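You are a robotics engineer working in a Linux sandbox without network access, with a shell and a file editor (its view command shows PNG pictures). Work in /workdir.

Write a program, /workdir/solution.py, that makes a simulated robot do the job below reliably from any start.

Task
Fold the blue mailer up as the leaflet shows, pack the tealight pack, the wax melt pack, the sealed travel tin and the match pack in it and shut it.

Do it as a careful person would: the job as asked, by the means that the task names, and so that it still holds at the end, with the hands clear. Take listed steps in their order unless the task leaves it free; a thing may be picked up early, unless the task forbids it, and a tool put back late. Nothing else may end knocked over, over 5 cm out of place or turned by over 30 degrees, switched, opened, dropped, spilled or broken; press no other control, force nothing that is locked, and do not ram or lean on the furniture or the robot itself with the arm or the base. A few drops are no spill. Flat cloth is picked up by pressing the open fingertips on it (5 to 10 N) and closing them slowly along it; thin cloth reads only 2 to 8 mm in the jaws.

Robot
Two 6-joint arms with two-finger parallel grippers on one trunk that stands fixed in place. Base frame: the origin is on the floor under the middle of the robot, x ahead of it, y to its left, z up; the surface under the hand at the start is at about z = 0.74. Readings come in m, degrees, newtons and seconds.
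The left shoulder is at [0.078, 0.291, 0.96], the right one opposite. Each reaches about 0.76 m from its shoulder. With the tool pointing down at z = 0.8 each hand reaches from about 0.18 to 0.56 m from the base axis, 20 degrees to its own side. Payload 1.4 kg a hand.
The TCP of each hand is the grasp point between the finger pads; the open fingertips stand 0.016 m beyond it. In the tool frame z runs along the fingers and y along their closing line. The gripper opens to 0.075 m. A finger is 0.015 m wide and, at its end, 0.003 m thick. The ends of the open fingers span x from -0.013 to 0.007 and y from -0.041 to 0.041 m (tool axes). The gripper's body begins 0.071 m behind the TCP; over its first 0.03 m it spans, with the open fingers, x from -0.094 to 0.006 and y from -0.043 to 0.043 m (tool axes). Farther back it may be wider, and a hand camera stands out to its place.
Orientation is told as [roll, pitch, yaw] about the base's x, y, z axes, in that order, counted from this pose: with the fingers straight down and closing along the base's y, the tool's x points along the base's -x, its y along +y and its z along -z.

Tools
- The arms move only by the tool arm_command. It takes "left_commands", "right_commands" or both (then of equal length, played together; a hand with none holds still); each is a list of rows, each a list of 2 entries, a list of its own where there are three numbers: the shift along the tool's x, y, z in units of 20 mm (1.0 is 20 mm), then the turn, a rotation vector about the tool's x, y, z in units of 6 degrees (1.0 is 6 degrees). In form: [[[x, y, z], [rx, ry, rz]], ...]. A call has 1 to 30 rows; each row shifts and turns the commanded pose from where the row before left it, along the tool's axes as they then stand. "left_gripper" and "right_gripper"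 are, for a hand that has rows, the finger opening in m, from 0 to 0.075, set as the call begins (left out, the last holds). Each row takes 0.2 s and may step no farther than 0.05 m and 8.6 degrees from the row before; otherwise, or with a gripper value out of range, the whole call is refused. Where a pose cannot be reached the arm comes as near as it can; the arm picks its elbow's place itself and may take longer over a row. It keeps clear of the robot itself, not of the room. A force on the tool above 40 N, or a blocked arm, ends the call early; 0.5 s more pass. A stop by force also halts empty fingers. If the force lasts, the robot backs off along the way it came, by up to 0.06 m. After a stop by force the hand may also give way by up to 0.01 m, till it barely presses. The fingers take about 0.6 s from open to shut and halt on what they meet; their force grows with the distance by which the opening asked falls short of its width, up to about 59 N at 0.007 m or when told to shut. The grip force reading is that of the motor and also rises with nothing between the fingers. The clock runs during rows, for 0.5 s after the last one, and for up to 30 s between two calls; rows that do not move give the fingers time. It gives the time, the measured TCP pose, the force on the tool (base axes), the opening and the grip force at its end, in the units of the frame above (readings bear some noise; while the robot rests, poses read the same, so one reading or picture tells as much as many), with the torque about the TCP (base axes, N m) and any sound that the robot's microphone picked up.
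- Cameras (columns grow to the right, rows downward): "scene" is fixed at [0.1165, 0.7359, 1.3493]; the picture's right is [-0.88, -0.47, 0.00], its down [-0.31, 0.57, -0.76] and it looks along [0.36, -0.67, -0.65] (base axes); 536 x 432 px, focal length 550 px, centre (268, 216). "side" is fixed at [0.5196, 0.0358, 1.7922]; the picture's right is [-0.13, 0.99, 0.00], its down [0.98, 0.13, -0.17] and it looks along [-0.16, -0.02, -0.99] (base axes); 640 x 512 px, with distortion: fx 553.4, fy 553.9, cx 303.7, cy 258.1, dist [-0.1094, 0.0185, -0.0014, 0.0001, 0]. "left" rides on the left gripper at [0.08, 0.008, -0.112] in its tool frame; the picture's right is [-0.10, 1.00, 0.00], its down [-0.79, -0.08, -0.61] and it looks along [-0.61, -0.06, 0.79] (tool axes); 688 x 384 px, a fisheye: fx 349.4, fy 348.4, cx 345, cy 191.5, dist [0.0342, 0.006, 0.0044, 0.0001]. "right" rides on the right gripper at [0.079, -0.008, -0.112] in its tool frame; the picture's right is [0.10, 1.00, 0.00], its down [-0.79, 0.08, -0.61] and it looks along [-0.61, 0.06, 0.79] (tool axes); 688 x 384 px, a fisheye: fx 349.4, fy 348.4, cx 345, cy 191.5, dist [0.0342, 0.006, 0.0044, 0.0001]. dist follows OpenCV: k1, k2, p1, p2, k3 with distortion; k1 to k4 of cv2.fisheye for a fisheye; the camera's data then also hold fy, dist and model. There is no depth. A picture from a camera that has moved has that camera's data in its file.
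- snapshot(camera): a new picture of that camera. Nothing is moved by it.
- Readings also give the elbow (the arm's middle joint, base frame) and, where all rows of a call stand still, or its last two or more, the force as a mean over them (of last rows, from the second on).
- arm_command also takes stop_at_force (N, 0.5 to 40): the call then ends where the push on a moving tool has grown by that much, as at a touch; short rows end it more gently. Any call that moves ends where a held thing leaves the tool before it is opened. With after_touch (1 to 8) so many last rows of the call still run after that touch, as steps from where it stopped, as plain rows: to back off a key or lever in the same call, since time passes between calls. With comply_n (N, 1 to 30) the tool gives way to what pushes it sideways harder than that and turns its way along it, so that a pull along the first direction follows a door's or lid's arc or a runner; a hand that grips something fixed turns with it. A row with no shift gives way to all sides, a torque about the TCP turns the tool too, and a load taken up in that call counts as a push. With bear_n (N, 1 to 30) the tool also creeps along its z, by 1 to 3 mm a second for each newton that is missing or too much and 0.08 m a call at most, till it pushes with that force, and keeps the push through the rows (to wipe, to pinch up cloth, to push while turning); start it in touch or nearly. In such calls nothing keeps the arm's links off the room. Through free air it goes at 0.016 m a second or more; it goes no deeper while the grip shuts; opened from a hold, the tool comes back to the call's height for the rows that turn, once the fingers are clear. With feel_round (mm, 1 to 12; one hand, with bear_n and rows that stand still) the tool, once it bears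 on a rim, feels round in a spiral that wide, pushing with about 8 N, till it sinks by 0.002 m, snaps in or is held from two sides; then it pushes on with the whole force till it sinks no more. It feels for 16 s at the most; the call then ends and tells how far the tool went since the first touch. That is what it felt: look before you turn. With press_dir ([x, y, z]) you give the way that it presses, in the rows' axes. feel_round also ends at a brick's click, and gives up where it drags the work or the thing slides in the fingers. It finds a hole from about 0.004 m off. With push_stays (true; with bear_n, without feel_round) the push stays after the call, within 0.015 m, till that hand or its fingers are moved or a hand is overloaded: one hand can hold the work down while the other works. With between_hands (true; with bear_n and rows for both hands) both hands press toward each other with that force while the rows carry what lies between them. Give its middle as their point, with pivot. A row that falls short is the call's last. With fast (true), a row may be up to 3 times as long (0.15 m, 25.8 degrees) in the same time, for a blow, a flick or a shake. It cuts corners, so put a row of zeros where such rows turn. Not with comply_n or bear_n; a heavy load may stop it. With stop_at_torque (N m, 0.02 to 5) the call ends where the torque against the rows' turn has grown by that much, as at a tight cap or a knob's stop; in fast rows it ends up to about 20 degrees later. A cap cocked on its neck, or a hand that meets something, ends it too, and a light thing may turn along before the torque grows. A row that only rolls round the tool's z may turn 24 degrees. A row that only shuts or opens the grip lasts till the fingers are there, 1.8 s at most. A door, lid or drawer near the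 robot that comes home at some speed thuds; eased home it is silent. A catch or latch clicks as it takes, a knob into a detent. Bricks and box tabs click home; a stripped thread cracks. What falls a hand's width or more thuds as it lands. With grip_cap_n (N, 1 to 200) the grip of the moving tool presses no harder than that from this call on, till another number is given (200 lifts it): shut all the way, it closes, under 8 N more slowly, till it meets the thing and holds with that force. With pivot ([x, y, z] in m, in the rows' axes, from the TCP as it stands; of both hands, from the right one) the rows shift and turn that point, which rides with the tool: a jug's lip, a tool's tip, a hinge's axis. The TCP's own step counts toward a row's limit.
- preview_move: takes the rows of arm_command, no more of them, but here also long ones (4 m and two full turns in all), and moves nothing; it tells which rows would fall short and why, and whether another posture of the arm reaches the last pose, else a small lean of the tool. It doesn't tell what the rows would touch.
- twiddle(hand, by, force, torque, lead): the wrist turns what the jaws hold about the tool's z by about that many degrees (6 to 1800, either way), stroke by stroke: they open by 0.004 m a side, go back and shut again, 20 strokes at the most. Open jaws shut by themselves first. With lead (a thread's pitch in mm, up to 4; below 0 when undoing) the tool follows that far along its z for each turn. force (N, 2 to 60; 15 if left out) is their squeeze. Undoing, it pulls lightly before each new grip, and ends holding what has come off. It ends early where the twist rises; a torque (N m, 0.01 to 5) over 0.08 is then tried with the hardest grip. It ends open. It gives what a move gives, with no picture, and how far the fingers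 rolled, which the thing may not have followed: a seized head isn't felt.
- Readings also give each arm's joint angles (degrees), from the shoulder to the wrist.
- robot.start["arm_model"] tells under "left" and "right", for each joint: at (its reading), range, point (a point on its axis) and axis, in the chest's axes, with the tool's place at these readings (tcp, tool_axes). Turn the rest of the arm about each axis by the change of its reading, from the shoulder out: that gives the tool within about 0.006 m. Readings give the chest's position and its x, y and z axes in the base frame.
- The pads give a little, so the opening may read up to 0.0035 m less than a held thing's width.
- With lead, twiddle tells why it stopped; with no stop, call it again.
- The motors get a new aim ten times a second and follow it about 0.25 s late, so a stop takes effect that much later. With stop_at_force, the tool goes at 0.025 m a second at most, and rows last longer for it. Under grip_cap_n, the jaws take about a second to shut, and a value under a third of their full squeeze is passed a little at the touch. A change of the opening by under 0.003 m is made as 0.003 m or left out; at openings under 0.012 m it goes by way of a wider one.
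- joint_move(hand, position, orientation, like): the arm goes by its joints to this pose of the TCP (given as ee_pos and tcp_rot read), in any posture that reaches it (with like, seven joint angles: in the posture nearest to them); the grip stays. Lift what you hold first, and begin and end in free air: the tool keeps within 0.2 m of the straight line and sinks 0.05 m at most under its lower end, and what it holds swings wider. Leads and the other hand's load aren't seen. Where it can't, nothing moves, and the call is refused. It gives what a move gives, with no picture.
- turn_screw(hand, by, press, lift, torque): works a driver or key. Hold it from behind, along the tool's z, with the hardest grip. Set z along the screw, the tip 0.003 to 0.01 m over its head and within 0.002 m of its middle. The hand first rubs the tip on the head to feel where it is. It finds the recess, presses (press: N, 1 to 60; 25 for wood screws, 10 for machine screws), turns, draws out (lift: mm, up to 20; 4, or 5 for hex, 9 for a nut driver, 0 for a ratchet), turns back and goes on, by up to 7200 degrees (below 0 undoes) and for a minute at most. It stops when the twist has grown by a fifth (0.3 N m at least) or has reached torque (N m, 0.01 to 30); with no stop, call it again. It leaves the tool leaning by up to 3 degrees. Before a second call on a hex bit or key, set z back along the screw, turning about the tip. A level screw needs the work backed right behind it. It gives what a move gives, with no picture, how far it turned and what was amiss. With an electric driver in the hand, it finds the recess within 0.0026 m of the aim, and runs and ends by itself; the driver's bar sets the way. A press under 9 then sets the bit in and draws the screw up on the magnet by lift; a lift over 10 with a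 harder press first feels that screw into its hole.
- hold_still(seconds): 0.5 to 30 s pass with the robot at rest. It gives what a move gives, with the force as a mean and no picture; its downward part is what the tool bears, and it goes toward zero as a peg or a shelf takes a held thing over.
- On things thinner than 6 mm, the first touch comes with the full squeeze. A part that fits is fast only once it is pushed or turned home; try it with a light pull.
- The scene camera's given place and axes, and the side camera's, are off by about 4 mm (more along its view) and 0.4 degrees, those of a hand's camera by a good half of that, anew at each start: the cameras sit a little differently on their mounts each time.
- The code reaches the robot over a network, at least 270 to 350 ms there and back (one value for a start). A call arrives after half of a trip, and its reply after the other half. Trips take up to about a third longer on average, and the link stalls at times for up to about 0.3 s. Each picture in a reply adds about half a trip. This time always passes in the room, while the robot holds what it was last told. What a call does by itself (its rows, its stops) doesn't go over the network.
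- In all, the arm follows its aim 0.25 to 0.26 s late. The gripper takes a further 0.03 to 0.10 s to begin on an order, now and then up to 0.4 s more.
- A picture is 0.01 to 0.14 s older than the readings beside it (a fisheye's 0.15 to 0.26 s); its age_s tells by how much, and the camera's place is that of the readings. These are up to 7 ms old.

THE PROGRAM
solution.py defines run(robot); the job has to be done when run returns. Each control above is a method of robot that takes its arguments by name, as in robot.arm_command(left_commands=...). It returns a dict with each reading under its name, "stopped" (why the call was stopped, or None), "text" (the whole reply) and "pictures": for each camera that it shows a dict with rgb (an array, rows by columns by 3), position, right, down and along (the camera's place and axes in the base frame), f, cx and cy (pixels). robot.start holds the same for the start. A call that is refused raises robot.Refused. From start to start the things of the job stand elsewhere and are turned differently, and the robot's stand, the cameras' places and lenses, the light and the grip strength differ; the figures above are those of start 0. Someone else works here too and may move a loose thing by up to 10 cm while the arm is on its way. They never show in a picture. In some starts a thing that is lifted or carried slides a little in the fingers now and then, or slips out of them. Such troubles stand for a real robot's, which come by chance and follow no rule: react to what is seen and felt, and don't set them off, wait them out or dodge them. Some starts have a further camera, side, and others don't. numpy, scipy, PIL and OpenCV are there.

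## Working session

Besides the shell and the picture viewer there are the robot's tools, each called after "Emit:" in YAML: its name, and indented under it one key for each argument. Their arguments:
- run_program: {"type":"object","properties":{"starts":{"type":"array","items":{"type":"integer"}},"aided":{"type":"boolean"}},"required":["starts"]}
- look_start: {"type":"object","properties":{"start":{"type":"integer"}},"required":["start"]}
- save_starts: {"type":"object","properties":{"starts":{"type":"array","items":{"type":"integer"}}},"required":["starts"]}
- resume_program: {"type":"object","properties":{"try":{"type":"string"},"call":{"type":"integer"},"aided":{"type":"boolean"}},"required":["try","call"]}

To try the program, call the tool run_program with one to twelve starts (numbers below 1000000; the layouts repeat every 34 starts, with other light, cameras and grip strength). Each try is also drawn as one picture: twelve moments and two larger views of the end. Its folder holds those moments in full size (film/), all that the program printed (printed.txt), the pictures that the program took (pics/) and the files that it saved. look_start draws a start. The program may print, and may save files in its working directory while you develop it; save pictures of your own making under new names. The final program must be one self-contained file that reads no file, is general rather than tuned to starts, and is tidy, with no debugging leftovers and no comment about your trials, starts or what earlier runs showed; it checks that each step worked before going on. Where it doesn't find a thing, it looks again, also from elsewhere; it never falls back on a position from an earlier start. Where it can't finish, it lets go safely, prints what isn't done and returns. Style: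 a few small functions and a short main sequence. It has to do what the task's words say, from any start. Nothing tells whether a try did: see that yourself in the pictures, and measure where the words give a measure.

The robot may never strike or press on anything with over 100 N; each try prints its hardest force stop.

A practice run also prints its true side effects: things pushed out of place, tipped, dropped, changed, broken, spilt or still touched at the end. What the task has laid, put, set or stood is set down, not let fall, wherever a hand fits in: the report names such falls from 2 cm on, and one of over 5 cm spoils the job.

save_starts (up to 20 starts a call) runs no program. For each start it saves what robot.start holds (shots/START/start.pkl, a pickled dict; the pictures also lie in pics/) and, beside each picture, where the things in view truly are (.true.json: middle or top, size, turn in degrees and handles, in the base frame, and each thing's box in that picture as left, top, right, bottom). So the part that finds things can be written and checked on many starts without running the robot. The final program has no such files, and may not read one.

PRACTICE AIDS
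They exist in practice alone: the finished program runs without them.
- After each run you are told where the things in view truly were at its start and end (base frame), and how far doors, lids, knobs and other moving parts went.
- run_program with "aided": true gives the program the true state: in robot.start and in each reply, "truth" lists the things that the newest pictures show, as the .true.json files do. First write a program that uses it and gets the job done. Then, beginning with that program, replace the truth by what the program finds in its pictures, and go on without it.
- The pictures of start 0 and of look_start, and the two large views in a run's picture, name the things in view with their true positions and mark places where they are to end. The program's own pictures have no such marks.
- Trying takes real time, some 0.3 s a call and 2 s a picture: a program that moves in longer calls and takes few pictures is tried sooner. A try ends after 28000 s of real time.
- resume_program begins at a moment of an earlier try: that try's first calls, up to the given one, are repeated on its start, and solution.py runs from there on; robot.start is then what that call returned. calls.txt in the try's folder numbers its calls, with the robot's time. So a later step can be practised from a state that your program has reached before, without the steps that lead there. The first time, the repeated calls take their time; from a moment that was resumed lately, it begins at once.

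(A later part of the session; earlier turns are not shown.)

```bash
cd /workdir && cat src/fold.py src/steps.py
```

```text
from rig import *

X, Y, Z = np.eye(3)
SIGN = {'L': -1, 'R': 1}
OTHER = {'L': 'R', 'R': 'L'}
TIP = np.array([0.001, 0.0, 0.0153])


def aim(spin=0, out=0, back=0):
    """A hand's axes in the mailer's frame: fingers down and closing along x, camera in front;
    then spun about z, and its body leant toward +y (back) and +x (out)."""
    return turn(Y, out) @ turn(X, -back) @ turn(Z, spin) @ np.array([[0, -1, 0], [-1, 0, 0], [0, 0, -1.0]])


class Arc:
    """The way of a fingertip that rides at a point of a panel while a crease turns."""

    def __init__(self, job, crease, point, axes, panel=None, pad=0, **bent):
        self.job, self.crease, self.point, self.axes, self.pad = job, crease, point, axes, pad
        self.panel, self.bent = panel or crease, bent
        self.centre = (self.at(0) + self.at(180)) / 2
        self.radius = np.linalg.norm(self.at(0) - self.centre)

    def at(self, angle):
        return self.job.on_panel(self.panel, self.point, **self.bent, **{self.crease: angle})

    def outward(self, angle):
        return (self.at(angle) - self.centre) / self.radius

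    def spot(self, angle, across=0.0, along=0.0, shift=(0, 0, 0)):
        force = across * self.outward(angle + 90) - along * self.outward(angle)
        axes = self.axes(angle) if callable(self.axes) else self.axes
        return self.job.spot(self.at(angle) + shift, axes, self.pad, force)

    def felt(self, near):
        """The angle at which the fingertip stands, and how hard it turns the panel."""
        tip, force = self.job.feel(self.job.worker, self.pad)
        d = tip - self.centre
        angle = near + np.degrees(np.arctan2(d @ self.outward(near + 90), d @ self.outward(near)))
        return angle, force @ self.outward(angle + 90)


class Job:
    """Two-handed work in the mailer's frame (mm), which may be mirrored in x."""

    def __init__(self, rig):
        self.rig, self.belief, self.holding, self.braced = rig, rig.belief, None, False
        self.sides('R')

    def sides(self, worker, mirror=None):
        self.worker, self.helper, self.mirror = worker, OTHER[worker], mirror or SIGN[worker]

    def frame(self):
        return self.belief.place() @ np.diag([self.mirror, 1, 1, 1])

    def name(self, panel):
        """The panel's full name; of a pair, the one on the +x side."""
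        return panel if panel in PANELS else panel + 'LR'[self.mirror > 0]

    def angle(self, panel):
        return self.belief.angles()[self.name(panel)]

    def expect(self, spread=3.0, **angles):
        for panel, angle in angles.items():
            self.belief.reset(self.name(panel), angle, spread)

    def on_panel(self, panel, point, **bent):
        angles = {**self.belief.angles(), **{self.name(k): v for k, v in bent.items()}}
        flip = np.array([self.mirror, 1, 1])
        return flip * apply(panel_poses(angles)[self.name(panel)], flip * point / 1000) * 1000

    def spot(self, point, axes, pad=0, force=(0, 0, 0)):
        """Pose, force and contact point of a hand whose fingertip is at point; pad is the tip's offset along the closing line."""
        M = self.frame()
        P, R = apply(M, np.divide(point, 1000)), M[:3, :3] @ axes @ np.diag([1, self.mirror, 1])
        return pose(P - R @ (TIP + self.mirror * pad / 1000 * Y), R), M[:3, :3] @ force, P

    def feel(self, side, pad=0):
        """A fingertip's place and push."""
        hand, back = self.rig.hands[side], np.linalg.inv(self.frame())
        return apply(back @ hand.true(), TIP + self.mirror * pad / 1000 * Y) * 1000, back[:3, :3] @ hand.push()

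    def help(self, spots, grip=None, **options):
        return self.rig.move(**{self.helper: spots}, grip=None if grip is None else {self.helper: grip / 1000}, **options)

    def work(self, spots, grip=None, **options):
        """Moves the working hand, while a holding hand takes up half of its sideways push."""
        paths = {self.worker: spots}
        if self.holding:
            T, press, P = self.holding
            if self.braced:
                paths[self.helper] = [(T, press, P, -force, point) for _, force, point in spots]
            else:
                paths[self.helper] = [(T, press - 0.5 * s[1] * [1, 1, 0] - np.linalg.norm(s[1]) * Z, P) for s in spots]
        return self.rig.move(**paths, grip=None if grip is None else {self.worker: grip / 1000}, **options)

    def hold(self, point, axes, press=7, above=70):
        """Pins the mailer to the table with the helping hand's closed fingertips."""
        p = np.array([*point, 4.0])
        self.help([self.spot(p + above * Z, axes)], grip=0, step=0.03, deg=8)
        self.holding = self.spot(p, axes, force=-press * Z)
        self.help([self.spot(p + 10 * Z, axes), self.spot(p, axes), self.holding], step=0.012)

    def pinch(self, point, axes, above=60):
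        """Takes an upright wall from above with the helping hand."""
        self.help([self.spot(np.add(point, above * Z), axes)], grip=40, step=0.03, deg=8)
        self.holding = self.spot(point, axes)
        self.help([self.holding], step=0.015)
        self.help([self.holding], grip=0, wait=3)

    def bear(self, press):
        """Presses the pinched mailer down."""
        T, _, P = self.holding
        self.holding = T, -press * Z, P
        self.help([T, self.holding], step=0.012)

    def heel(self, degrees):
        """Lifts the pinched mailer's +x side, about the far end of its other side flap."""
        M, foot = self.frame(), np.array([-0.2, 0, 0])
        R = turn(Y, -degrees)
        self.help([self.holding[0], M @ pose(foot - R @ foot, R) @ np.linalg.inv(M) @ self.holding[0]], step=0.012)

    def let_go(self, above=70, grip=None):
        T, self.holding = self.holding[0], None
        if grip:
            self.help([T], grip=grip, wait=2)
        self.help([T, pose(above / 1000 * Z) @ T], step=0.015)

    def sweep(self, arc, start, end, across, along=0.0, stride=20):
        """Turns a panel along an arc, pushing as hard as it proves to need. Gives the angle reached."""
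        aimed = reached = start
        for _ in range(int((end - start) / stride) + 8):
            goal = min(end, aimed + stride, reached + stride + 5)
            self.work([arc.spot(a, across, along) for a in np.linspace(aimed, goal, 2 + int(abs(goal - aimed) / 15))[1:]], step=0.008)
            aimed = goal
            reached, across = arc.felt(aimed)
            self.expect(**{arc.crease: reached})
            say(self, '%s %.0f>%.1f T%.1f' % (arc.crease, aimed, reached, across), arc.pad, self.braced)
            if aimed == end and reached > end - 1.5:
                break
        return reached

    def look(self, tag, cameras=None, moved=0.003):
        """Corrects the belief by pictures."""
        cameras = cameras or (NAME[self.worker], NAME[self.helper], 'scene')
        self.belief.loosen('place', (moved, moved, 6 * moved))
        for hand in NAME.values():
            self.belief.loosen(hand, [0] * 6 + [0.001] * 3 + [0.003] * 3)
        n = self.belief.update([shot(self.rig, c, tag, True) for c in cameras], (20, 10, 5, 2))
        compare(self, tag, n, len(cameras))
from fold import *


def crack(job, arc, height, push):
    """Lifts a flat panel by a finger's friction on its edge, till the crease keeps a slight bend."""
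    edge, out = arc.at(0) * (1, 1, 0), unit(arc.outward(0) * (1, 1, 0))
    job.work([job.spot(edge + 12 * out + 50 * Z, arc.axes, arc.pad)], grip=2 * abs(arc.pad), step=0.03, deg=8)
    job.work([job.spot(edge + gap * out, arc.axes, arc.pad, -inward * out - down * Z) for gap, inward, down in ((9, 0, 0), (8, 0, 4), (0, 1, 4), (0, push, 3))], step=0.008)
    say(job, 'in', arc.pad, True)
    job.work([arc.spot(a, min(a / 20, 1) * 200 / arc.radius, push) for a in np.linspace(0, height, 6)[1:]], step=0.008, wait=1)
    say(job, 'top %.1f %.1f' % arc.felt(height), arc.pad, True)
    peek(job, 'top')
    job.work([arc.spot(height - 12, 1, push - 1), arc.spot(height - 22, 0, push / 2), arc.spot(height - 24), arc.spot(height - 24, shift=20 * out)], step=0.008)
    job.expect(**{arc.crease: height - 21})
    peek(job, 'rest')


def crack_lid(job):
    job.hold((0, 100), aim(-90, -5, -12))
    crack(job, Arc(job, 'lid', (0, 283, 1), aim(-90, 0, 14), panel='tuck', pad=14, tuck=6), 30, 7)
    job.let_go(30)


def raise_back(job):
    job.hold((0, -10), aim(-90, -5, -38), above=30)
    rod, bend = aim(-90, 0, 45), job.angle('lid')
    under = np.array([0, 268, 3.0])
    job.work([job.spot(under + shift, rod) for shift in ((0, 45, 25), (0, 25, 0), (0, 5, 0), (0, -3, 30))], grip=0, step=0.015)
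    way = [(10, 'tuck', 271, 10), (30, 'tuck', 271, 15), (50, 'tuck', 268, 18), (62, 'lid', 215, 15), (72, 'lid', 160, 9), (80, 'back', 106, 0)]
    job.work([Arc(job, 'back', (0, y, -2), aim(-90, 0, 50), panel, lid=bend + give, tuck=3).spot(a, 120 / (y - 59)) for a, panel, y, give in way], step=0.015)
    job.expect(back=80)
    peek(job, 'slid')
    arc = Arc(job, 'back', (0, 106, -2), lambda a: aim(-90, 0, np.interp(a, (100, 150), (50, 35))))
    job.sweep(arc, 80, 135, 3)
    peek(job, 'pushed')
    job.sweep(arc, 135, 150, 7)
    peek(job, 'pushed', ('scene', 'left', 'right'))
    job.work([arc.spot(a, max(0, (a - 100) / 10)) for a in (135, 120, 100, 85)] + [job.spot((0, 200, 70), rod)], step=0.015)
    job.expect(back=85, lid=-10)
    peek(job, 'rest')


def tipped(job, degrees, axes, shift=(0, 0, 0)):
    """A hand that straddles the tuck flap while the mailer is tipped about its back crease."""
    crease = np.array([0, 59.0, 0])
    point = crease + turn(X, -degrees) @ (job.on_panel('tuck', (0, 255, 1)) + shift - crease)
    return job.spot(point, turn(X, -degrees * 0.6) @ axes)


def slip_under(job, point, rod, outward, axes):
    """Tips the mailer backward, lays the working hand's closed fingers at point and lowers the mailer onto them."""
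    job.help([tipped(job, 0, axes, 60 * Z)], grip=45, step=0.03, deg=8)
    job.help([tipped(job, a, axes) for a in (0, 10, 20, 30, 38)], step=0.015)
    peek(job, 'tipped')
    job.work([job.spot(point + 45 * outward + 40 * Z, rod), job.spot(point + 25 * outward, rod), job.spot(point, rod)], grip=0, step=0.02, deg=8)
    job.help([tipped(job, a, axes) for a in (30, 20, 10, 4)] + [tipped(job, 4, axes, 60 * Z)], step=0.015)
    peek(job, 'lowered')


def raise_front(job):
    rod = aim(-90, 0, -45)
    slip_under(job, np.array([45, -104, 3.0]), rod, -Y, aim(-90, -40, 0))
    job.expect(front=17)
    job.help([job.spot((-60, 40, 255), aim(-90, -45, 0)), job.spot((-90, 0, 200), aim(-90, -45, -5))], grip=0, step=0.03)
    job.hold((-45, 22), aim(-90, -25, -10), 18, above=100)
    peek(job, 'held')
    arc = Arc(job, 'front', (45, -105, -2), lambda a: aim(-90, np.interp(a, (20, 80), (0, 8)), np.interp(a, (100, 150), (-45, -42))))
    job.sweep(arc, 10, 130, 5, stride=30)
    peek(job, 'pushed')
    job.sweep(arc, 130, 147, 6, 2)
    peek(job, 'pushed', ('scene', 'left', 'right'))
    job.work([arc.spot(a, max(0, (a - 100) / 10)) for a in (135, 120, 100, 85)] + [job.spot((45, -140, 70), rod)], step=0.015)
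    job.expect(front=85)
    peek(job, 'rest')


GRASP = (-50, -58, 25), aim(-90, -30, 0)


def carry(job, place):
    """Drags the pinched mailer to a new place (x, y, yaw)."""
    start, (T, _, P) = job.belief.get('place').copy(), job.holding
    back, way = np.linalg.inv(job.belief.place()), []
    for s in np.linspace(0, 1, 13):
        job.belief.reset('place', start + s * (place - start), (0.003, 0.003, 0.03))
        move = job.belief.place() @ back
        way.append(pose(0.008 * Z) @ move @ T)
    job.holding = move @ T, np.zeros(3), apply(move, P)
    job.help(way + [job.holding], step=0.015)


def fold_ear(job, ear):
    if ear == 'fear':
        arc = Arc(job, ear, (132, -72, -5), aim(90, 32, 0))
    else:
        arc = Arc(job, ear, (134, 74, -5), lambda a: aim(*(np.interp(a, (10, 60, 100), v) for v in ((0, 30, 90), (43, 40, 36), (-10, -30, -20)))), back=86)
    start = -50 if ear == 'bear' else -25
    job.work([arc.spot(start, shift=(45, 0, 50)), arc.spot(start)], grip=0, step=0.03, deg=8)
    peek(job, 'ready')
    job.sweep(arc, start, 145, 2, stride=60)
    peek(job, 'pushed', ('scene', NAME[job.worker]))
    job.work([arc.spot(a) for a in (120, 90, 60)] + [arc.spot(60, shift=(45, 0, 50))], step=0.02)
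    job.expect(**{ear: 82})
    peek(job, 'rest')


def right_back(job):
    """Stands the back wall up again by pressing its ear down."""
    axes = aim(90, 22, -15)
    top = job.on_panel('bear', (135, 104, 1))
    low = job.on_panel('bear', (135, 104, 1), back=93)
    job.work([job.spot(top + (30, 0, 50), axes), job.spot(top + 15 * Z, axes)], grip=0, step=0.03, deg=8)
    job.work([job.spot(top, axes), job.spot(low, axes, force=-2.5 * Z)], step=0.008, wait=1)
    say(job, 'pressed'); peek(job, 'pressed', (NAME[job.worker], 'scene'))
    job.work([job.spot(top + 15 * Z, axes), job.spot(top + (30, 0, 50), axes)], step=0.015)
    peek(job, 'rest', (NAME[job.worker], 'scene'))


def fold_side(job):
    cam, width = (NAME[job.worker],), 46

    def finger(x, z, lean, pad=0, force=(0, 0)):
        return job.spot((x, -15, z), aim(0, lean, np.interp(lean, (0, 30, 45), (-28, -25, 0))), pad, (force[0], 0, force[1]))

    def under(outer, roll, reach, *rest):
        return finger(*job.on_panel('inner', (reach, 0, -2), outer=outer, top=roll, inner=roll)[::2], *rest)
    job.work([finger(265, 50, 45)], grip=0, step=0.03, deg=8)
    job.heel(12)
    job.holding, held = None, job.holding
    job.work([finger(240, 10, 45), finger(185, 10, 45)], step=0.02)
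    job.holding = held
    job.bear(16)
    job.work([under(20, 4, 192, 45, 0, (-2, 1.5)), under(40, 7, 192, 45, 0, (-2, 1.5))], step=0.015)
    job.work([under(*stage, width / 2, force) for *stage, force in ((55, 10, 194, 42, (-2, 1)), (80, 14, 194, 35, (-2, 0)), (90, 25, 192, 30, (-2, -1)), (90, 37, 190, 28, (-1, -2)))], grip=width, step=0.015)
    say(job, 'up', width / 2, True)
    job.work([finger(x, z, lean, width / 2, (0, -3)) for x, z, lean in ((55, 63, 28), (53, 50, 15))], step=0.008)
    say(job, 'over', width / 2, True)
    job.work([finger(x, z, lean, width / 2, (0, -3)) for x, z, lean in ((52, 38, 5), (52, 30, 0))], step=0.008)
    say(job, 'down', width / 2, True)
    job.work([finger(79, 24, 0, 0, (0, -2))], grip=32, step=0.004)
    job.work([finger(80, 14, 0, 0, (0, -4))], step=0.006)
    say(job, 'w28', 14, True)
    job.work([finger(88, 12, 0)], grip=0, wait=4)
    say(job, 'shut'); peek(job, 'shut', cam)
    for w, down in ((7, 18), (7, 26), (8.5, 20)):
        job.work([finger(90, 16, 0)], grip=w, wait=1)
        say(job, 'eased %.1f' % job.rig.hands[job.worker].reading('finger_force')); peek(job, 'eased', cam)
        job.work([finger(90, 12, 0, 0, (0, -down))], step=0.008, wait=1)
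        text = job.rig.last['text']
        say(job, 'pushed %.1f' % job.rig.hands[job.worker].reading('finger_force')); peek(job, 'pushed', cam)
        if 'click' in text:
            break
    job.work([finger(90, 12, 0)], step=0.008)
    job.rig.send({}, grip={job.worker: 0.035}, wait=2)
    job.work([finger(90, 80, 0), finger(120, 110, 10)])
    peek(job, 'rest', cam)


def swap(job):
    """The working hand takes over the front wall, and the other hand becomes the worker."""
    job.let_go(70, grip=40)
    job.help([job.spot((-170, -40, 110), aim(-60, -30, 0))], step=0.03, deg=8)
    job.sides(job.helper)
    peek(job, 'free')
    job.pinch(*GRASP)
    job.bear(10)
```

```bash
cd /workdir && cat src/lid.py src/dev.py src/e1.py tools/mk.sh tools/dry.py
```

```text
from steps import *

LEAN = 70


def clamp_lid(job):
    """The helping hand takes the lid and its flat wing from the side."""
    axes = aim(-90, -LEAN, 0)
    job.help([job.spot(job.on_panel('lid', (-67, 150, 1)) - 85 * axes[:, 2], axes)], grip=50, step=0.03, deg=8)
    job.look('clamp', moved=0.008)
    job.help([job.spot(job.on_panel('lid', (-67, 150, 1)), axes)], step=0.02)
    job.expect(lid=0)
    job.holding, job.braced = job.spot(job.on_panel('lid', (-67, 150, 1)), axes), True
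    job.help([job.holding], grip=0, wait=3)
    job.bear(7)


def double_over(job, flap, point, axes, force, end, width=62):
    """Sweeps a flap of the lid round with the front finger and squeezes it onto the lid."""
    arc = Arc(job, flap, point, axes, pad=width / 2)
    job.work([arc.spot(-38, shift=(60, 0, 15))], grip=width, step=0.03, deg=8)
    job.look('ready')
    arc = Arc(job, flap, point, axes, pad=width / 2)
    job.work([arc.spot(-38), arc.spot(-20)], step=0.02)
    job.sweep(arc, -15, 130, force)
    spot = job.spot(arc.at(132) * (1, 0, 1) + (0, 58 - end / 2, 0), axes)
    job.work([spot], grip=end, wait=4)
    job.expect(**{flap: 170})
    say(job, 'squeezed', 0, True)
    return arc, spot


def release(job, arc, flap):
    job.work([arc.spot(135)], grip=2 * arc.pad, wait=1)
    job.expect(**{flap: 100})
    job.work([arc.spot(a) for a in (110, 85)] + [arc.spot(85, shift=-70 * arc.axes[:, 2])], step=0.015)
    job.expect(10, **{flap: 92})
    job.look('rest')


def fold_tuck(job):
    arc, _ = double_over(job, 'tuck', (35, 272, -2), aim(90, 58, 0), 6, 0)
    release(job, arc, 'tuck')


def fold_wings(job):
    arc, spot = double_over(job, 'wing', (118, 164, -2), aim(90, LEAN, 0), 5, 0)
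    job.help([job.holding[0]], grip=50, wait=2)
    job.help([job.holding[0] @ pose(-0.085 * Z)], step=0.02)
    job.sides(job.helper)
    job.holding = spot
    job.bear(7)
    arc, _ = double_over(job, 'wing', (118, 164, -2), aim(90, LEAN, 0), 5, 0)
    release(job, arc, 'wing')


def lower_lid(job):
    """The hand that has the lid brings it half way down and lets go."""
    T, M = job.holding[0], job.frame()

    def swung(angle):
        return M @ pose(HINGE - turn(X, angle) @ HINGE, turn(X, angle)) @ np.linalg.inv(M) @ T
    job.holding, job.braced = None, False
    job.help([swung(a) for a in (0, 15, 30, 45, 55, 40, 28)], step=0.012)
    job.expect(lid=28)
    job.help([swung(28)], grip=50, wait=2)
    job.help([swung(28) @ pose(-0.08 * Z)], step=0.015)
    job.expect(8, lid=28, wingL=92, wingR=92)
    job.look('lowered', moved=0.005)


HINGE = np.array([0, 0.059, 0.0593])


def shut_lid(job):
    arc = Arc(job, 'lid', (45, 192, -2), aim(30, 35, 0))
    start = job.angle('lid')
    job.work([arc.spot(start - 20, shift=(70, 0, 50))], grip=0, step=0.03, deg=8)
    job.work([arc.spot(start - 20), arc.spot(start - 8)], step=0.02)
    job.sweep(arc, start, 56, 2.5)

    def guide(lid, tuck, force):
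        return Arc(job, 'tuck', (-35, 258, -2), aim(-90, -28, -50), lid=lid).spot(tuck, force)
    job.help([guide(56, 30, 0)], grip=0, step=0.03, deg=8)
    job.look('half shut', moved=0.005)
    lid = job.angle('lid')
    job.help([guide(lid, 80, 0), guide(lid, 115, 3)], step=0.008)
    job.expect(8, tuck=112)
    say(job, 'guided', 0, True); job.look('guided', moved=0.005)
    job.rig.move(**{job.worker: [arc.spot(a, 3) for a in (62, 67, 72)], job.helper: [guide(a, 113, 3) for a in (62, 67, 72)]}, step=0.006)
    job.expect(8, lid=72, tuck=105)
    say(job, 'entered', 0, True); job.look('entered', moved=0.005)
    job.help([guide(65, 60, 0), guide(56, 30, 0)], step=0.015)
    job.sweep(arc, 72, 90, 4, stride=10)
    job.work([arc.spot(90, 12)], step=0.008, wait=2)
    job.expect(5, lid=90, tuck=90)
    say(job, 'pressed'); job.look('pressed')
    job.work([arc.spot(90), arc.spot(90, shift=(30, 0, 70))], step=0.01, wait=5)
    job.look('shut')
from rig import *
import pickle
LOG = []; VERBOSE = False
np.set_printoptions(precision=4, suppress=True, linewidth=200)
SHORT = {'front wall': 'front', 'back wall': 'back', 'lid': 'lid', 'tuck flap': 'tuck'}
for _s, _n in (('L', 'left'), ('R', 'right')):
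    for _k, _v in {'front ear': 'fear', 'back ear': 'bear', 'outer wall': 'outer', 'wall top': 'top', 'inner wall': 'inner', 'lid wing': 'wing'}.items():
        SHORT[_n + ' ' + _k] = _v + _s
def true_angles(truth):
    return {SHORT[t['name'][12:]]: t['now'] for t in truth or [] if t['name'][12:] in SHORT and 'now' in t}
def angles(truth):
    o = ['M%s y%s t%s' % (np.round(np.array(t['centre']) * 1000).astype(int), t['yaw'], t['tilt']) for t in truth if t['name'] == 'blue mailer']
    return ' '.join(o + ['%s=%.0f' % (k, v) for k, v in true_angles(truth).items() if abs(v) >= 1.5])
def shot(rig, cam, tag='', quiet=False):
    v = rig.view(cam)
    LOG.append(dict(tag=tag, cam=cam, pic=v[1](rig.belief.x), truth=rig.truth, true={h: H.true() for h, H in rig.hands.items()},
                    w={h: H.reading('grip_width') for h, H in rig.hands.items()}, x=rig.belief.x.copy(), cov=rig.belief.cov.copy(), clock=rig.last['clock']))
    pickle.dump(LOG[-1], open('log_%03d.pkl' % len(LOG), 'wb'))
    if rig.truth and not quiet:
        print('  #%d' % len(LOG), tag, angles(rig.truth))
    return v
def say(job, tag, pad=0, both=False):
    o = '%6.1f %-22s' % (job.rig.last['clock'], tag)
    for h in (job.worker, job.helper)[:1 + both]:
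        p, F = job.feel(h, pad if h == job.worker else 0)
        o += ' | %s %s F%s w%.1f' % (h, np.round(p, 1), np.round(F, 1), job.rig.hands[h].reading('grip_width') * 1000)
    print(o)
TIP = np.array([0.001, 0.0, 0.0153])
def truthM(truth):
    m = [t for t in truth if t['name'] == 'blue mailer'][0]
    return np.array([m['centre'][0], m['centre'][1], np.radians(m['yaw'])])
def at(M, p, R, s=0, w=0.075, F=None):
    P = apply(M, np.array(p) / 1000.)
    T = pose(P - R @ (TIP + [0, s * w / 2, 0]), R)
    return T if F is None else (T, M[:3, :3] @ np.array(F, float), P)
def save_state(rig):
    print('STATE', rig.last['clock'])
    pickle.dump(dict(x=rig.belief.x, cov=rig.belief.cov, H={h: (H.cmd, H.mount, H.shift, H.kin.__dict__) for h, H in rig.hands.items()}), open('state_%07.1f.pkl' % rig.last['clock'], 'wb'))
PARK = {'L': pose([0.28, 0.33, 0.93], rpy(0, 0, 0)), 'R': pose([0.28, -0.33, 0.93], rpy(0, 0, 0))}
def calibrate(rig):
    B = rig.belief
    B.reset('place', truthM(rig.robot.start['truth']), [0.002, 0.002, 0.01])
    rig.move(L=PARK['L'], R=PARK['R'], step=0.04, wait=1)
    print('fixed', B.update([shot(rig, c, quiet=True) for c in ('scene', 'side') if c in rig.robot.start['pictures']], (12, 6, 3, 2)))
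    c = B.place()[:3, 3]
    for h, s in (('L', 1), ('R', -1)):
        H = rig.hands[h]; vs = []; ms = []
        for dx, dy, z, lean, pitch, spin in ((0, 0.06, 0.87, 0, 0, 0), (0.06, 0.0, 0.84, 30, -15, -20), (-0.03, 0.12, 0.83, 40, 0, 20), (0.03, 0.02, 0.85, 10, -25, 60), (-0.04, 0.0, 0.86, 0, 5, 90), (0.05, 0.12, 0.82, 15, -10, 40)):
            T = pose([c[0] + dx, c[1] + s * dy, z], turn([1, 0, 0], -s * lean) @ turn([0, 1, 0], pitch) @ rpy(0, 0, -s * spin))
            if H.kin.ik(T)[1] < 5: print('skip'); continue
            rig.move(**{h: T}, step=0.03, deg=8, wait=1)
            v = shot(rig, H.name, 'cal', quiet=True)
            m = H.tip_shift(v[1](B.x))
            if m is not None:
                ms.append(m)
                if len(ms) == 1: H.shift = m; v = (v[0], H.view(rig.pic))
            before = H.true()
            n = B.update([v], (36, 24, 12, 6, 3, 2) if len(vs) < 2 else (16, 8, 4, 2)); vs.append(v)
            if VERBOSE: print(h, n, None if m is None else (m * 1000).round(1), ((H.true() - before)[:3, 3] * 1000).round(1))
        rig.move(**{h: PARK[h]}, step=0.04, deg=8)
def load_state(robot, path):
    S = pickle.load(open(path, 'rb'))
    rig = Rig.__new__(Rig); rig.robot, rig.last, rig.belief = robot, robot.start, Belief()
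    rig.belief.x, rig.belief.cov = S['x'], S['cov']; rig.hands = {}
    for h, (cmd, mount, shift, kin) in S['H'].items():
        H = rig.hands[h] = Hand.__new__(Hand); H.rig, H.name, H.cmd, H.mount, H.shift = rig, NAME[h], cmd, mount, shift
        H.kin = Kin.__new__(Kin); H.kin.__dict__.update(kin)
    return rig
def begin(robot, path=None):
    if path and robot.start['clock'] > 1: return load_state(robot, path)
    rig = Rig(robot); calibrate(rig); save_state(rig); return rig

def peek(job, tag, cams=('scene',)):
    """dev: take the fold angles and place from the truth"""
    for c in cams: shot(job.rig, c, tag, quiet=c != cams[0])
    A = {}
    for l in LOG[-len(cams):]: A.update(true_angles(l['truth']))
    for k, v in A.items(): job.belief.reset(k, v, 0.05)
    return A

def compare(job, tag, n, k):
    A, M, B = {}, None, job.belief
    for l in LOG[-k:]:
        A.update(true_angles(l['truth']))
        M = next((truthM([t]) for t in l['truth'] or [] if t['name'] == 'blue mailer'), M)
    p, mine = B.get('place'), B.angles()
    o = '  #%d %s n%d at %.0f %.0f %.1f' % (len(LOG), tag, n, p[0] * 1000, p[1] * 1000, np.degrees(p[2]))
    if M is not None:
        o += ' err %.0f %.0f %.0f' % (*(p - M)[:2] * 1000, (np.degrees(p[2] - M[2]) + 180) % 360 - 180)
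    for f, v in mine.items():
        if abs(A.get(f, v) - v) > 2.5 or abs(v - SEEN.get(f, v)) > 2.5:
            o += ' %s=%.0f(%s)' % (f, v, '%.0f' % A[f] if f in A else '?')
    SEEN.update(mine)
    print(o)
SEEN = {}
def run(robot):
    rig = begin(robot, '/workdir/runs/044_start14/state_00425.5.pkl'); job = Job(rig); job.sides('R')
    stage(job)

def stage(job):
    axes = aim(-90, -66, 0); T = job.spot(job.on_panel('lid', (-64, 158, 1)), axes)[0]
    job.help([T], grip=50, wait=2); job.help([T @ pose(-0.085 * Z)]); job.expect(10, tuck=95)
    clamp_lid(job); say(job, 'clamped', 0, True)
    fold_wings(job); save_state(job.rig)
    lower_lid(job); save_state(job.rig)
    shut_lid(job)
#!/bin/bash
# usage: mk.sh file...  -> concatenates src/base blank see rig + given files into solution.py
cd /workdir; : > solution.py; for f in base blank see rig "$@"; do grep -v '^from [a-z0-9_]* import \*' src/$f.py >> solution.py; echo >> solution.py; done; python3 -m py_compile solution.py
"""Dry run of step functions: ideal arms, prints clearances per move."""
import sys; sys.path.insert(0,'/workdir/tools')
from model import *
import fold, inspect
from fold import *
SHOW=[]
def commanded(h,sp):
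    T=sp[0]; K=KIN[h]; q,m=K.ik(T); tau=K.jac(q)[1].T@sum(np.r_[F,np.cross(P-T[:3,3],F)] for F,P in zip(sp[1::2],sp[2::2])); s=tau/SPRING
    return K.fk(q+(1+FLEX)*s/max(1,np.degrees(abs(s).max())/13))[0], np.degrees(abs(s).max())
def bodygap(P):
    v=np.vstack([v for n,v in P if n not in('upper','fore')]); a,b=v[:,0]-.16,v[:,2]-.875
    return round(1000*np.where((a>0)|(b>0),np.hypot(np.maximum(a,0),np.maximum(b,0)),np.maximum(a,b)).min())
class DryHand:
    def __init__(s,h,T): s.h=h; s.kin=KIN[h]; s.sp=(T,np.zeros(3),T[:3,3]); s.w=0.075; s.name=NAME[h]
    def true(s): return s.sp[0]
    def push(s): return s.sp[1]
    def reading(s,k): return s.w
class Dry:
    def __init__(s,x,y,yaw,**ang):
        s.belief=Belief(); s.belief.reset('place',[x,y,np.radians(yaw)],0.001); s.last={'clock':0,'stopped':None,'text':''}; s.on=True; s.n=0; s.draw=set(); s.views=((0,35),(90,5),(0,89))
        for k,v in ang.items(): s.belief.reset(k,v,1)
        s.hands={'L':DryHand('L',pose([0.28,0.33,0.93],rpy(0,0,0))),'R':DryHand('R',pose([0.28,-0.33,0.93],rpy(0,0,0)))}; s.carry=None
    def mailer(s):
        M=s.belief.place() if s.carry is None else s.hands[s.carry[0]].true()@s.carry[1]
        return mailer_parts(M,s.belief.angles())
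    def move(s,grip=None,**o):
        paths={h:o[h] if isinstance(o[h],list) else [o[h]] for h in 'LR' if h in o}
        paths={h:[a if isinstance(a,tuple) else (a,np.zeros(3),a[:3,3]) for a in p] for h,p in paths.items()}
        for h,w in (grip or {}).items(): s.hands[h].w=w
        s.n+=1; worst={}
        def note(k,v,tag=''):
            if k not in worst or v<worst[k][0]: worst[k]=(v,tag)
        for i in range(max([len(p) for p in paths.values()]+[0])):
            A={h:s.hands[h].sp for h in 'LR'}; B={h:paths[h][min(i,len(paths[h])-1)] if h in paths else A[h] for h in 'LR'}
            g=[apart(A[h][0],B[h][0]) for h in 'LR']; k=int(max(1,*[np.ceil(max(d/0.03,a/20)) for d,a in g]))
            for j in range(k):
                t=(j+1)/k
                for h in 'LR': s.hands[h].sp=(blend(A[h][0],B[h][0],t),A[h][1]*(1-t)+B[h][1]*t,A[h][2]*(1-t)+B[h][2]*t,*B[h][3:])
                if not s.on: continue
                G=s.mailer(); P={};C={}
                for h in 'LR':
                    H=s.hands[h]; P[h],q,m=arm_parts(h,H.sp[0],H.w); C[h]=P[h]
                    if np.abs(H.sp[1]).max()>0:
                        c,sprung=commanded(h,H.sp); C[h],q,m2=arm_parts(h,c,H.w); m=min(m,m2); note(h+' spring',-round(sprung))
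                    if h in paths:
                        note(h+' ik',round(m),'@%d'%i); note(h+' body',bodygap(C[h])); note(h+' low',*lowest(P[h]))
                    for d,a,b in clearance(P[h],G,0.012):
                        if h in paths: note(h+' '+b+(':f' if a[:2] in('f+','f-') else ':'+a),d,'@%d'%i)
                for nm,Q in (('LR',P),('cmdLR',C)):
                    for d,a,b in clearance(Q["L"],Q["R"],0.05)[:1]: note(nm,d,a+'/'+b+'@%d'%i)
        lim={'ik':15,'body':30,'low':28,'spring':-9}
        fr=[f for f in inspect.stack()[1:] if f.function not in('work','help','hold','let_go','sweep','pinch','bear','heel')][0]
        o=' '.join('%s=%s%s'%(k,v,t and '('+t+')') for k,(v,t) in sorted(worst.items()) if v<lim.get(k[2:],99))
        if s.on: print('%2d %s:%d'%(s.n,fr.function,fr.lineno),o)
        if s.n in s.draw: s.show()
        if -s.n in s.draw: s.show(True)
        return True
    def send(s,paths,grip=None,**o):
        for h,w in (grip or {}).items(): s.hands[h].w=w
        return True
    def show(s,cmd=False):
        G=[(s.mailer(),(230,150,70))]+[(arm_parts(h,commanded(h,s.hands[h].sp)[0] if cmd else s.hands[h].sp[0],s.hands[h].w)[0],c) for h,c in (('L',(90,200,90)),('R',(90,90,230)))]
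        SHOW.extend(render(G,v,s.belief.place()[:3,3]+[0,0,0.1],1100) for v in s.views)
def load(*names):
    g=dict(vars(fold)); nop=lambda *a,**k:None
    fold.say=nop; Job.look=nop
    for n in names:
        src=''.join('\n' if l.startswith('from ') and l.strip().endswith('*') else l for l in open('/workdir/src/%s.py'%n))
        exec(compile(src,n,'exec'),g)
    g.update(say=nop,peek=nop,shot=nop,save_state=nop,look=nop); return g
def out(cols=3,sc=0.8):
    if SHOW: mont(SHOW,cols,'/workdir/view/a.png',sc)
import itertools
def grid(**kw): return [dict(zip(kw,v)) for v in itertools.product(*kw.values())]
def margins(job,hands,ang,touch,cache=None):
    """hands: {side:(spot,w_mm)}, touch: {side: panels the fingers may touch}"""
    A={**job.belief.angles(),**{job.name(k):v for k,v in ang.items()}}; G=mailer_parts(job.belief.place(),A); P={}; o={}
    for h,(sp,w) in hands.items():
        P[h],q,m=arm_parts(h,sp[0],w/1000); o['ik']=min(o.get('ik',99),round(m)); o['body']=min(o.get('body',99),bodygap(P[h])); o['low']=min(o.get('low',99),lowest(P[h])[0])
        if m<0: return o
        t=[job.name(k) for k in touch.get(h,())]
        if h in touch:
            c=[(d,a,b) for d,a,b in clearance(P[h],G,0.025) if not(a[:2] in('f+','f-') and b in t)]
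            if c and c[0][0]<o.get('card',99): o['card']=c[0][0]; o['_c']=c[0][1]+'/'+c[0][2]
    if len(P)==2:
        c=clearance(P['L'],P['R'],0.05)
        if c: o['LR']=c[0][0]; o['_lr']=c[0][1]+'/'+c[0][2]
    return o
W=dict(ik=1.3,body=1,low=0.9,card=2,LR=0.8)
def search(job,cands,states,n=6,cost=lambda c:0):
    """states(c) -> list of (hands, angles, touch)"""
    res=[]
    for c in cands:
        worst={}; floor=sorted([r[0] for r in res]+[-99]*n)[-n]
        for hands,ang,touch in states(c):
            m=margins(job,hands,ang,touch)
            for k,v in m.items():
                if k[0]!='_' and v<worst.get(k,99):
                    worst[k]=v
                    if k=='card': worst['_c']=m['_c']
                    if k=='LR': worst['_lr']=m['_lr']
            s=min([40]+[W[k]*v for k,v in worst.items() if k[0]!='_'])-cost(c)
            if s<floor: break
        res.append((s,c,worst))
    for s,c,w in sorted(res,key=lambda r:-r[0])[:n]: print('  %.0f'%s,str(c).replace("'",''),str(w).replace("'",''))
```

```bash
cd /workdir && cat tools/model.py tools/logs.py tools/mont.py tools/tab.py; cat /tmp/d.py /tmp/s.py 2>/dev/null; ls runs | tail -5
```

```text
import sys; sys.path.insert(0,'/workdir/tools'); sys.path.insert(0,'/workdir/src')
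from kins import *
from blank import *
from scipy.spatial import ConvexHull, cKDTree
def boxv(x,y,z): return np.array([[a,b,c] for a in x for b in y for c in z],float)
def cyl(a,b,r,n=10):
    a,b=np.array(a,float),np.array(b,float); d=unit(b-a); u=unit(np.cross(d,[.3,.5,.8])); v=np.cross(d,u)
    return np.array([p+r*(np.cos(t)*u+np.sin(t)*v) for p in (a,b) for t in np.arange(n)*2*np.pi/n])
SECT=[(16,-6,2.5),(-10,-31,7.5),(-30,-50,15),(-50,-70,26),(-58,-78,29),(-72,-80,29)]
def hand_parts(w,h='L'):
    w=w*1000; P=[]
    for s in (-1,1):
        for (z0,x0,t0),(z1,x1,t1) in zip(SECT,SECT[1:]):
            P.append(('f%+d'%s,np.vstack([boxv((x0,7),(s*w/2,s*(w/2+t0)),(z0,)),boxv((x1,7),(s*w/2,s*(w/2+t1)),(z1,))])))
    P.append(('rail',boxv((-94,7),(-45,45),(-100,-71))))
    P.append(('motor',cyl((-44,0,-100),(-44,0,-170),30)))
    y=8 if h=='L' else -8
    P.append(('rod',cyl((-15,0,-128),(85,y,-121),5,6)))
    P.append(('cam',boxv((-12,12),(-12,12),(-12,12))@turn([0,1,0],37).T+[87,y,-121]))
    return [(n,v/1000) for n,v in P]
def arm_parts(h,T,w,q0=None):
    K=KIN[h]; q,m=K.ik(T,q0); F,pts,ax=K.fk(q)
    P=[(n,apply(T,v)) for n,v in hand_parts(w,h)]
    wc=apply(T,[-0.044,0,-0.166])
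    P.append(('j6',cyl(wc-0.03*unit(pts[4]-wc),pts[4]+0.04*unit(pts[4]-wc),0.033)))
    P.append(('j5',cyl(pts[3]-0.038*ax[3],pts[3]+0.038*ax[3],0.035)))
    P.append(('j56',cyl(pts[3],pts[4],0.033)))
    P.append(('fore',cyl(pts[2],pts[3],0.038)))
    P.append(('upper',cyl(pts[1],pts[2],0.042)))
    return P,q,m
def mailer_parts(M,ang):
    Ps=panel_poses(ang); out=[]
    for n,(_,_,_,o) in PANELS.items():
        v=np.array([[x/1000,y/1000,z] for x,y in o for z in (0,CARD)])
        out.append((n,apply(M@Ps[n],v)))
    return out
def gjk(A,B):
    # distance between convex hulls (Gilbert's algorithm with small QP)
    from scipy.optimize import nnls
    S=[A[0]-B[0]]; v=S[0]
    for _ in range(30):
        p=A[np.argmin(A@v)]-B[np.argmax(B@v)]
        if v@v-v@p<1e-9+1e-3*(v@v): break
        S.append(p); W=np.array(S)
        l,_=nnls(np.vstack([W.T*100,np.ones(len(W))*10]),[0,0,0,10]); l/=l.sum()
        v=l@W; S=[s for s,k in zip(S,l) if k>1e-9]
        if v@v<1e-10: return 0.0
    return float(np.linalg.norm(v))
def clearance(P,Q,limit=0.04,skip=()):
    out={}
    for n,a in P:
        lo,hi=a.min(0),a.max(0)
        for m,b in Q:
            if (n,m) in skip: continue
            if np.linalg.norm(np.maximum(0,np.maximum(lo-b.max(0),b.min(0)-hi)))>limit: continue
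            d=gjk(a,b)
            if d<limit: out[n,m]=min(out.get((n,m),1),d)
    return sorted((round(d*1000),k[0],k[1]) for k,d in out.items())
def lowest(P): 
    return sorted((round((v[:,2].min()-0.74)*1000),n) for n,v in P if not n.startswith('f') )[0]
def render(groups,view,centre,scale=1400,size=(520,440)):
    az,el=np.radians(view); d=np.array([np.cos(el)*np.cos(az),np.cos(el)*np.sin(az),-np.sin(el)])
    r=np.array([np.sin(az),-np.cos(az),0]); dn=np.cross(d,r); B=np.array([r,dn,d])
    W,H=size; img=np.full((H,W,3),235,np.uint8); zb=np.full((H,W),9.,np.float32)
    for parts,col in groups:
        for n,v in parts:
            try: hull=ConvexHull(v)
            except Exception: continue
            c=(v-centre)@B.T; uv=c[:,:2]*scale+[W/2,H/2]
            for tri,eq in zip(hull.simplices,hull.equations):
                nn=B@eq[:3]
                if nn[2]>-1e-3: continue
                t=uv[tri]; x0,y0=np.maximum(np.floor(t.min(0)).astype(int),0); x1,y1=np.minimum(np.ceil(t.max(0)).astype(int)+1,[W,H])
                if x1<=x0 or y1<=y0: continue
                m=np.zeros((y1-y0,x1-x0),np.uint8); cv2.fillConvexPoly(m,np.round((t-[x0,y0])*16).astype(np.int32),1,shift=4)
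                X,Y=np.meshgrid(np.arange(x0,x1),np.arange(y0,y1))
                z=c[tri[0],2]-(nn[0]*(X-t[0,0])+nn[1]*(Y-t[0,1]))/scale/nn[2]
                z=np.clip(z,c[tri,2].min(),c[tri,2].max())
                k=(m>0)&(z<zb[y0:y1,x0:x1]); zb[y0:y1,x0:x1][k]=z[k]
                img[y0:y1,x0:x1][k]=np.array(col)*(0.55+0.45*abs(nn@unit([.4,.5,.75])))
    e=(np.abs(cv2.Laplacian(np.minimum(zb,1),cv2.CV_32F))>0.004); img[e]=img[e]//2
    return img
def check(M,ang,L=None,R=None,wl=0,wr=0,show=None,views=((0,35),(90,5),(0,89)),quiet=False):
    G=[(mailer_parts(M,ang),(230,150,70))]; A={}; s=''
    for h,T,w,col in (('L',L,wl,(90,200,90)),('R',R,wr,(90,90,230))):
        if T is None: continue
        P,q,m=arm_parts(h,T,w); A[h]=P; G.append((P,col))
        s+=f" {h}: m{m:.0f} low{lowest(P)} {[c for c in clearance(P,G[0][0],0.012)][:6]}"
    if len(A)==2: s+=f" LR {clearance(A['L'],A['R'])[:3]}"
    if not quiet: print(s.replace("'",""))
    ims=[render(G,v,M[:3,3]+[0,0,0.07]) for v in views] if show is not None else None
    if show is not None: show+=ims
    return s
TIP=np.array([0.001,0,0.016])
def at(M,p,R,s=0,w=0):
    return pose(apply(M,np.array(p)/1000.)-R@(TIP+[0,s*w/2,0]),R)
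from mont import mont
import sys,glob,pickle; sys.path.insert(0,'/workdir/src'); sys.path.insert(0,'/workdir/tools')
from base import *
from mont import mont
def lastrun(): return sorted(glob.glob('/workdir/runs/*'))[-1]
def logs(run=None):
    if run is None: run=lastrun()
    elif isinstance(run,int): run=glob.glob('/workdir/runs/%03d_*'%run)[0]
    return [pickle.load(open(f,'rb')) for f in sorted(glob.glob(run+'/log_*.pkl'))]
if __name__=='__main__':
    a=sys.argv
    L=logs(int(a[1]) if a[1]!='-' else None)
    idx=[int(x) for x in a[4].split(',')] if len(a)>4 else range(1,len(L)+1)
    mont([L[i-1]['pic']['rgb'][...,::-1] for i in idx],int(a[2]),'/workdir/view/a.png',float(a[3]),[f"{i} {L[i-1]['tag']}" for i in idx])
import sys,cv2,numpy as np
def mont(files,cols,out,scale=1.0,labels=None):
    ims=[cv2.imread(f) if isinstance(f,str) else f for f in files]
    h=max(i.shape[0] for i in ims); w=max(i.shape[1] for i in ims)
    rows=(len(ims)+cols-1)//cols
    M=np.zeros((rows*h,cols*w,3),np.uint8)
    for k,i in enumerate(ims):
        i=i.copy()
        if labels: cv2.putText(i,str(labels[k]),(5,22),cv2.FONT_HERSHEY_SIMPLEX,0.7,(0,0,255),2)
        M[k//cols*h:k//cols*h+i.shape[0],k%cols*w:k%cols*w+i.shape[1]]=i
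    if scale!=1: M=cv2.resize(M,None,fx=scale,fy=scale,interpolation=cv2.INTER_AREA if scale<1 else cv2.INTER_CUBIC)
    cv2.imwrite(out,M)
if __name__=='__main__':
    mont(sys.argv[4:],int(sys.argv[2]),sys.argv[1],float(sys.argv[3]),[f.split('/')[-1] for f in sys.argv[4:]])
import json,glob,pickle,numpy as np
for s in range(34):
    T={}
    for f in glob.glob(f'shots/{s}/pics/*.true.json'):
        for t in json.load(open(f))['things']: T[t['name']]=t
    d=pickle.load(open(f'shots/{s}/start.pkl','rb'))
    m=T['blue mailer']
    o=f"{s:2d} M {m['centre']} {m['size']} {m['yaw']:5.0f} in {T['blue mailer inside']['size']}"
    for n in ['tealight pack','wax melt pack','sealed travel tin','match pack']:
        t=T.get(n)
        o+=f" | {t['centre'][:2]} {t['yaw']:.0f} {[int(x*1000) for x in t['size']]}" if t else ' | -'
    print(o, 'side' in d['pictures'])
names=set()
for f in glob.glob('shots/*/pics/*.true.json'):
    for t in json.load(open(f))['things']: names.add(t['name'])
print(sorted(names))
import sys; sys.path.insert(0,'/workdir/tools')
from dry import *
g=load('steps','lid','e1')
BOX=dict(front=90,back=90,lid=0,tuck=95,**{k+s:v for s in 'LR' for k,v in dict(fear=90,bear=90,outer=90,top=80,inner=99).items()})
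rig=Dry(0.422,0,-90,**BOX); job=Job(rig); job.sides('R')
rig.draw=set(map(int,sys.argv[1:]))
g['stage'](job); out()
import sys; sys.path.insert(0,'/workdir/tools')
from dry import *
BOX=dict(front=90,back=90,lid=0,**{k+s:v for s in 'LR' for k,v in dict(fear=90,bear=90,outer=90,top=80,inner=99,wing=88).items()})
rig=Dry(0.42,0,-90,**BOX); job=Job(rig); job.sides('R')
for spin in (-90,90):
    for lean in (20,35,50,65):
        o=[]
        for lid,t in ((0,0),(0,20),(0,60),(0,100),(0,125),(-15,125),(45,65)):
            sp=job.spot(job.on_panel('tuck',(-45,252,1),lid=lid,tuck=t),turn(X,lid+t)@aim(spin,-lean,0))
            m=margins(job,{'L':(sp,2.5)},dict(lid=lid,tuck=t),{'L':['tuck']})
            o.append('%d/%s'%(m['ik'],m.get('card','')))
        print(spin,lean,o,m)
041_start14
042_start14
043_start14
044_start14
045_start14
```

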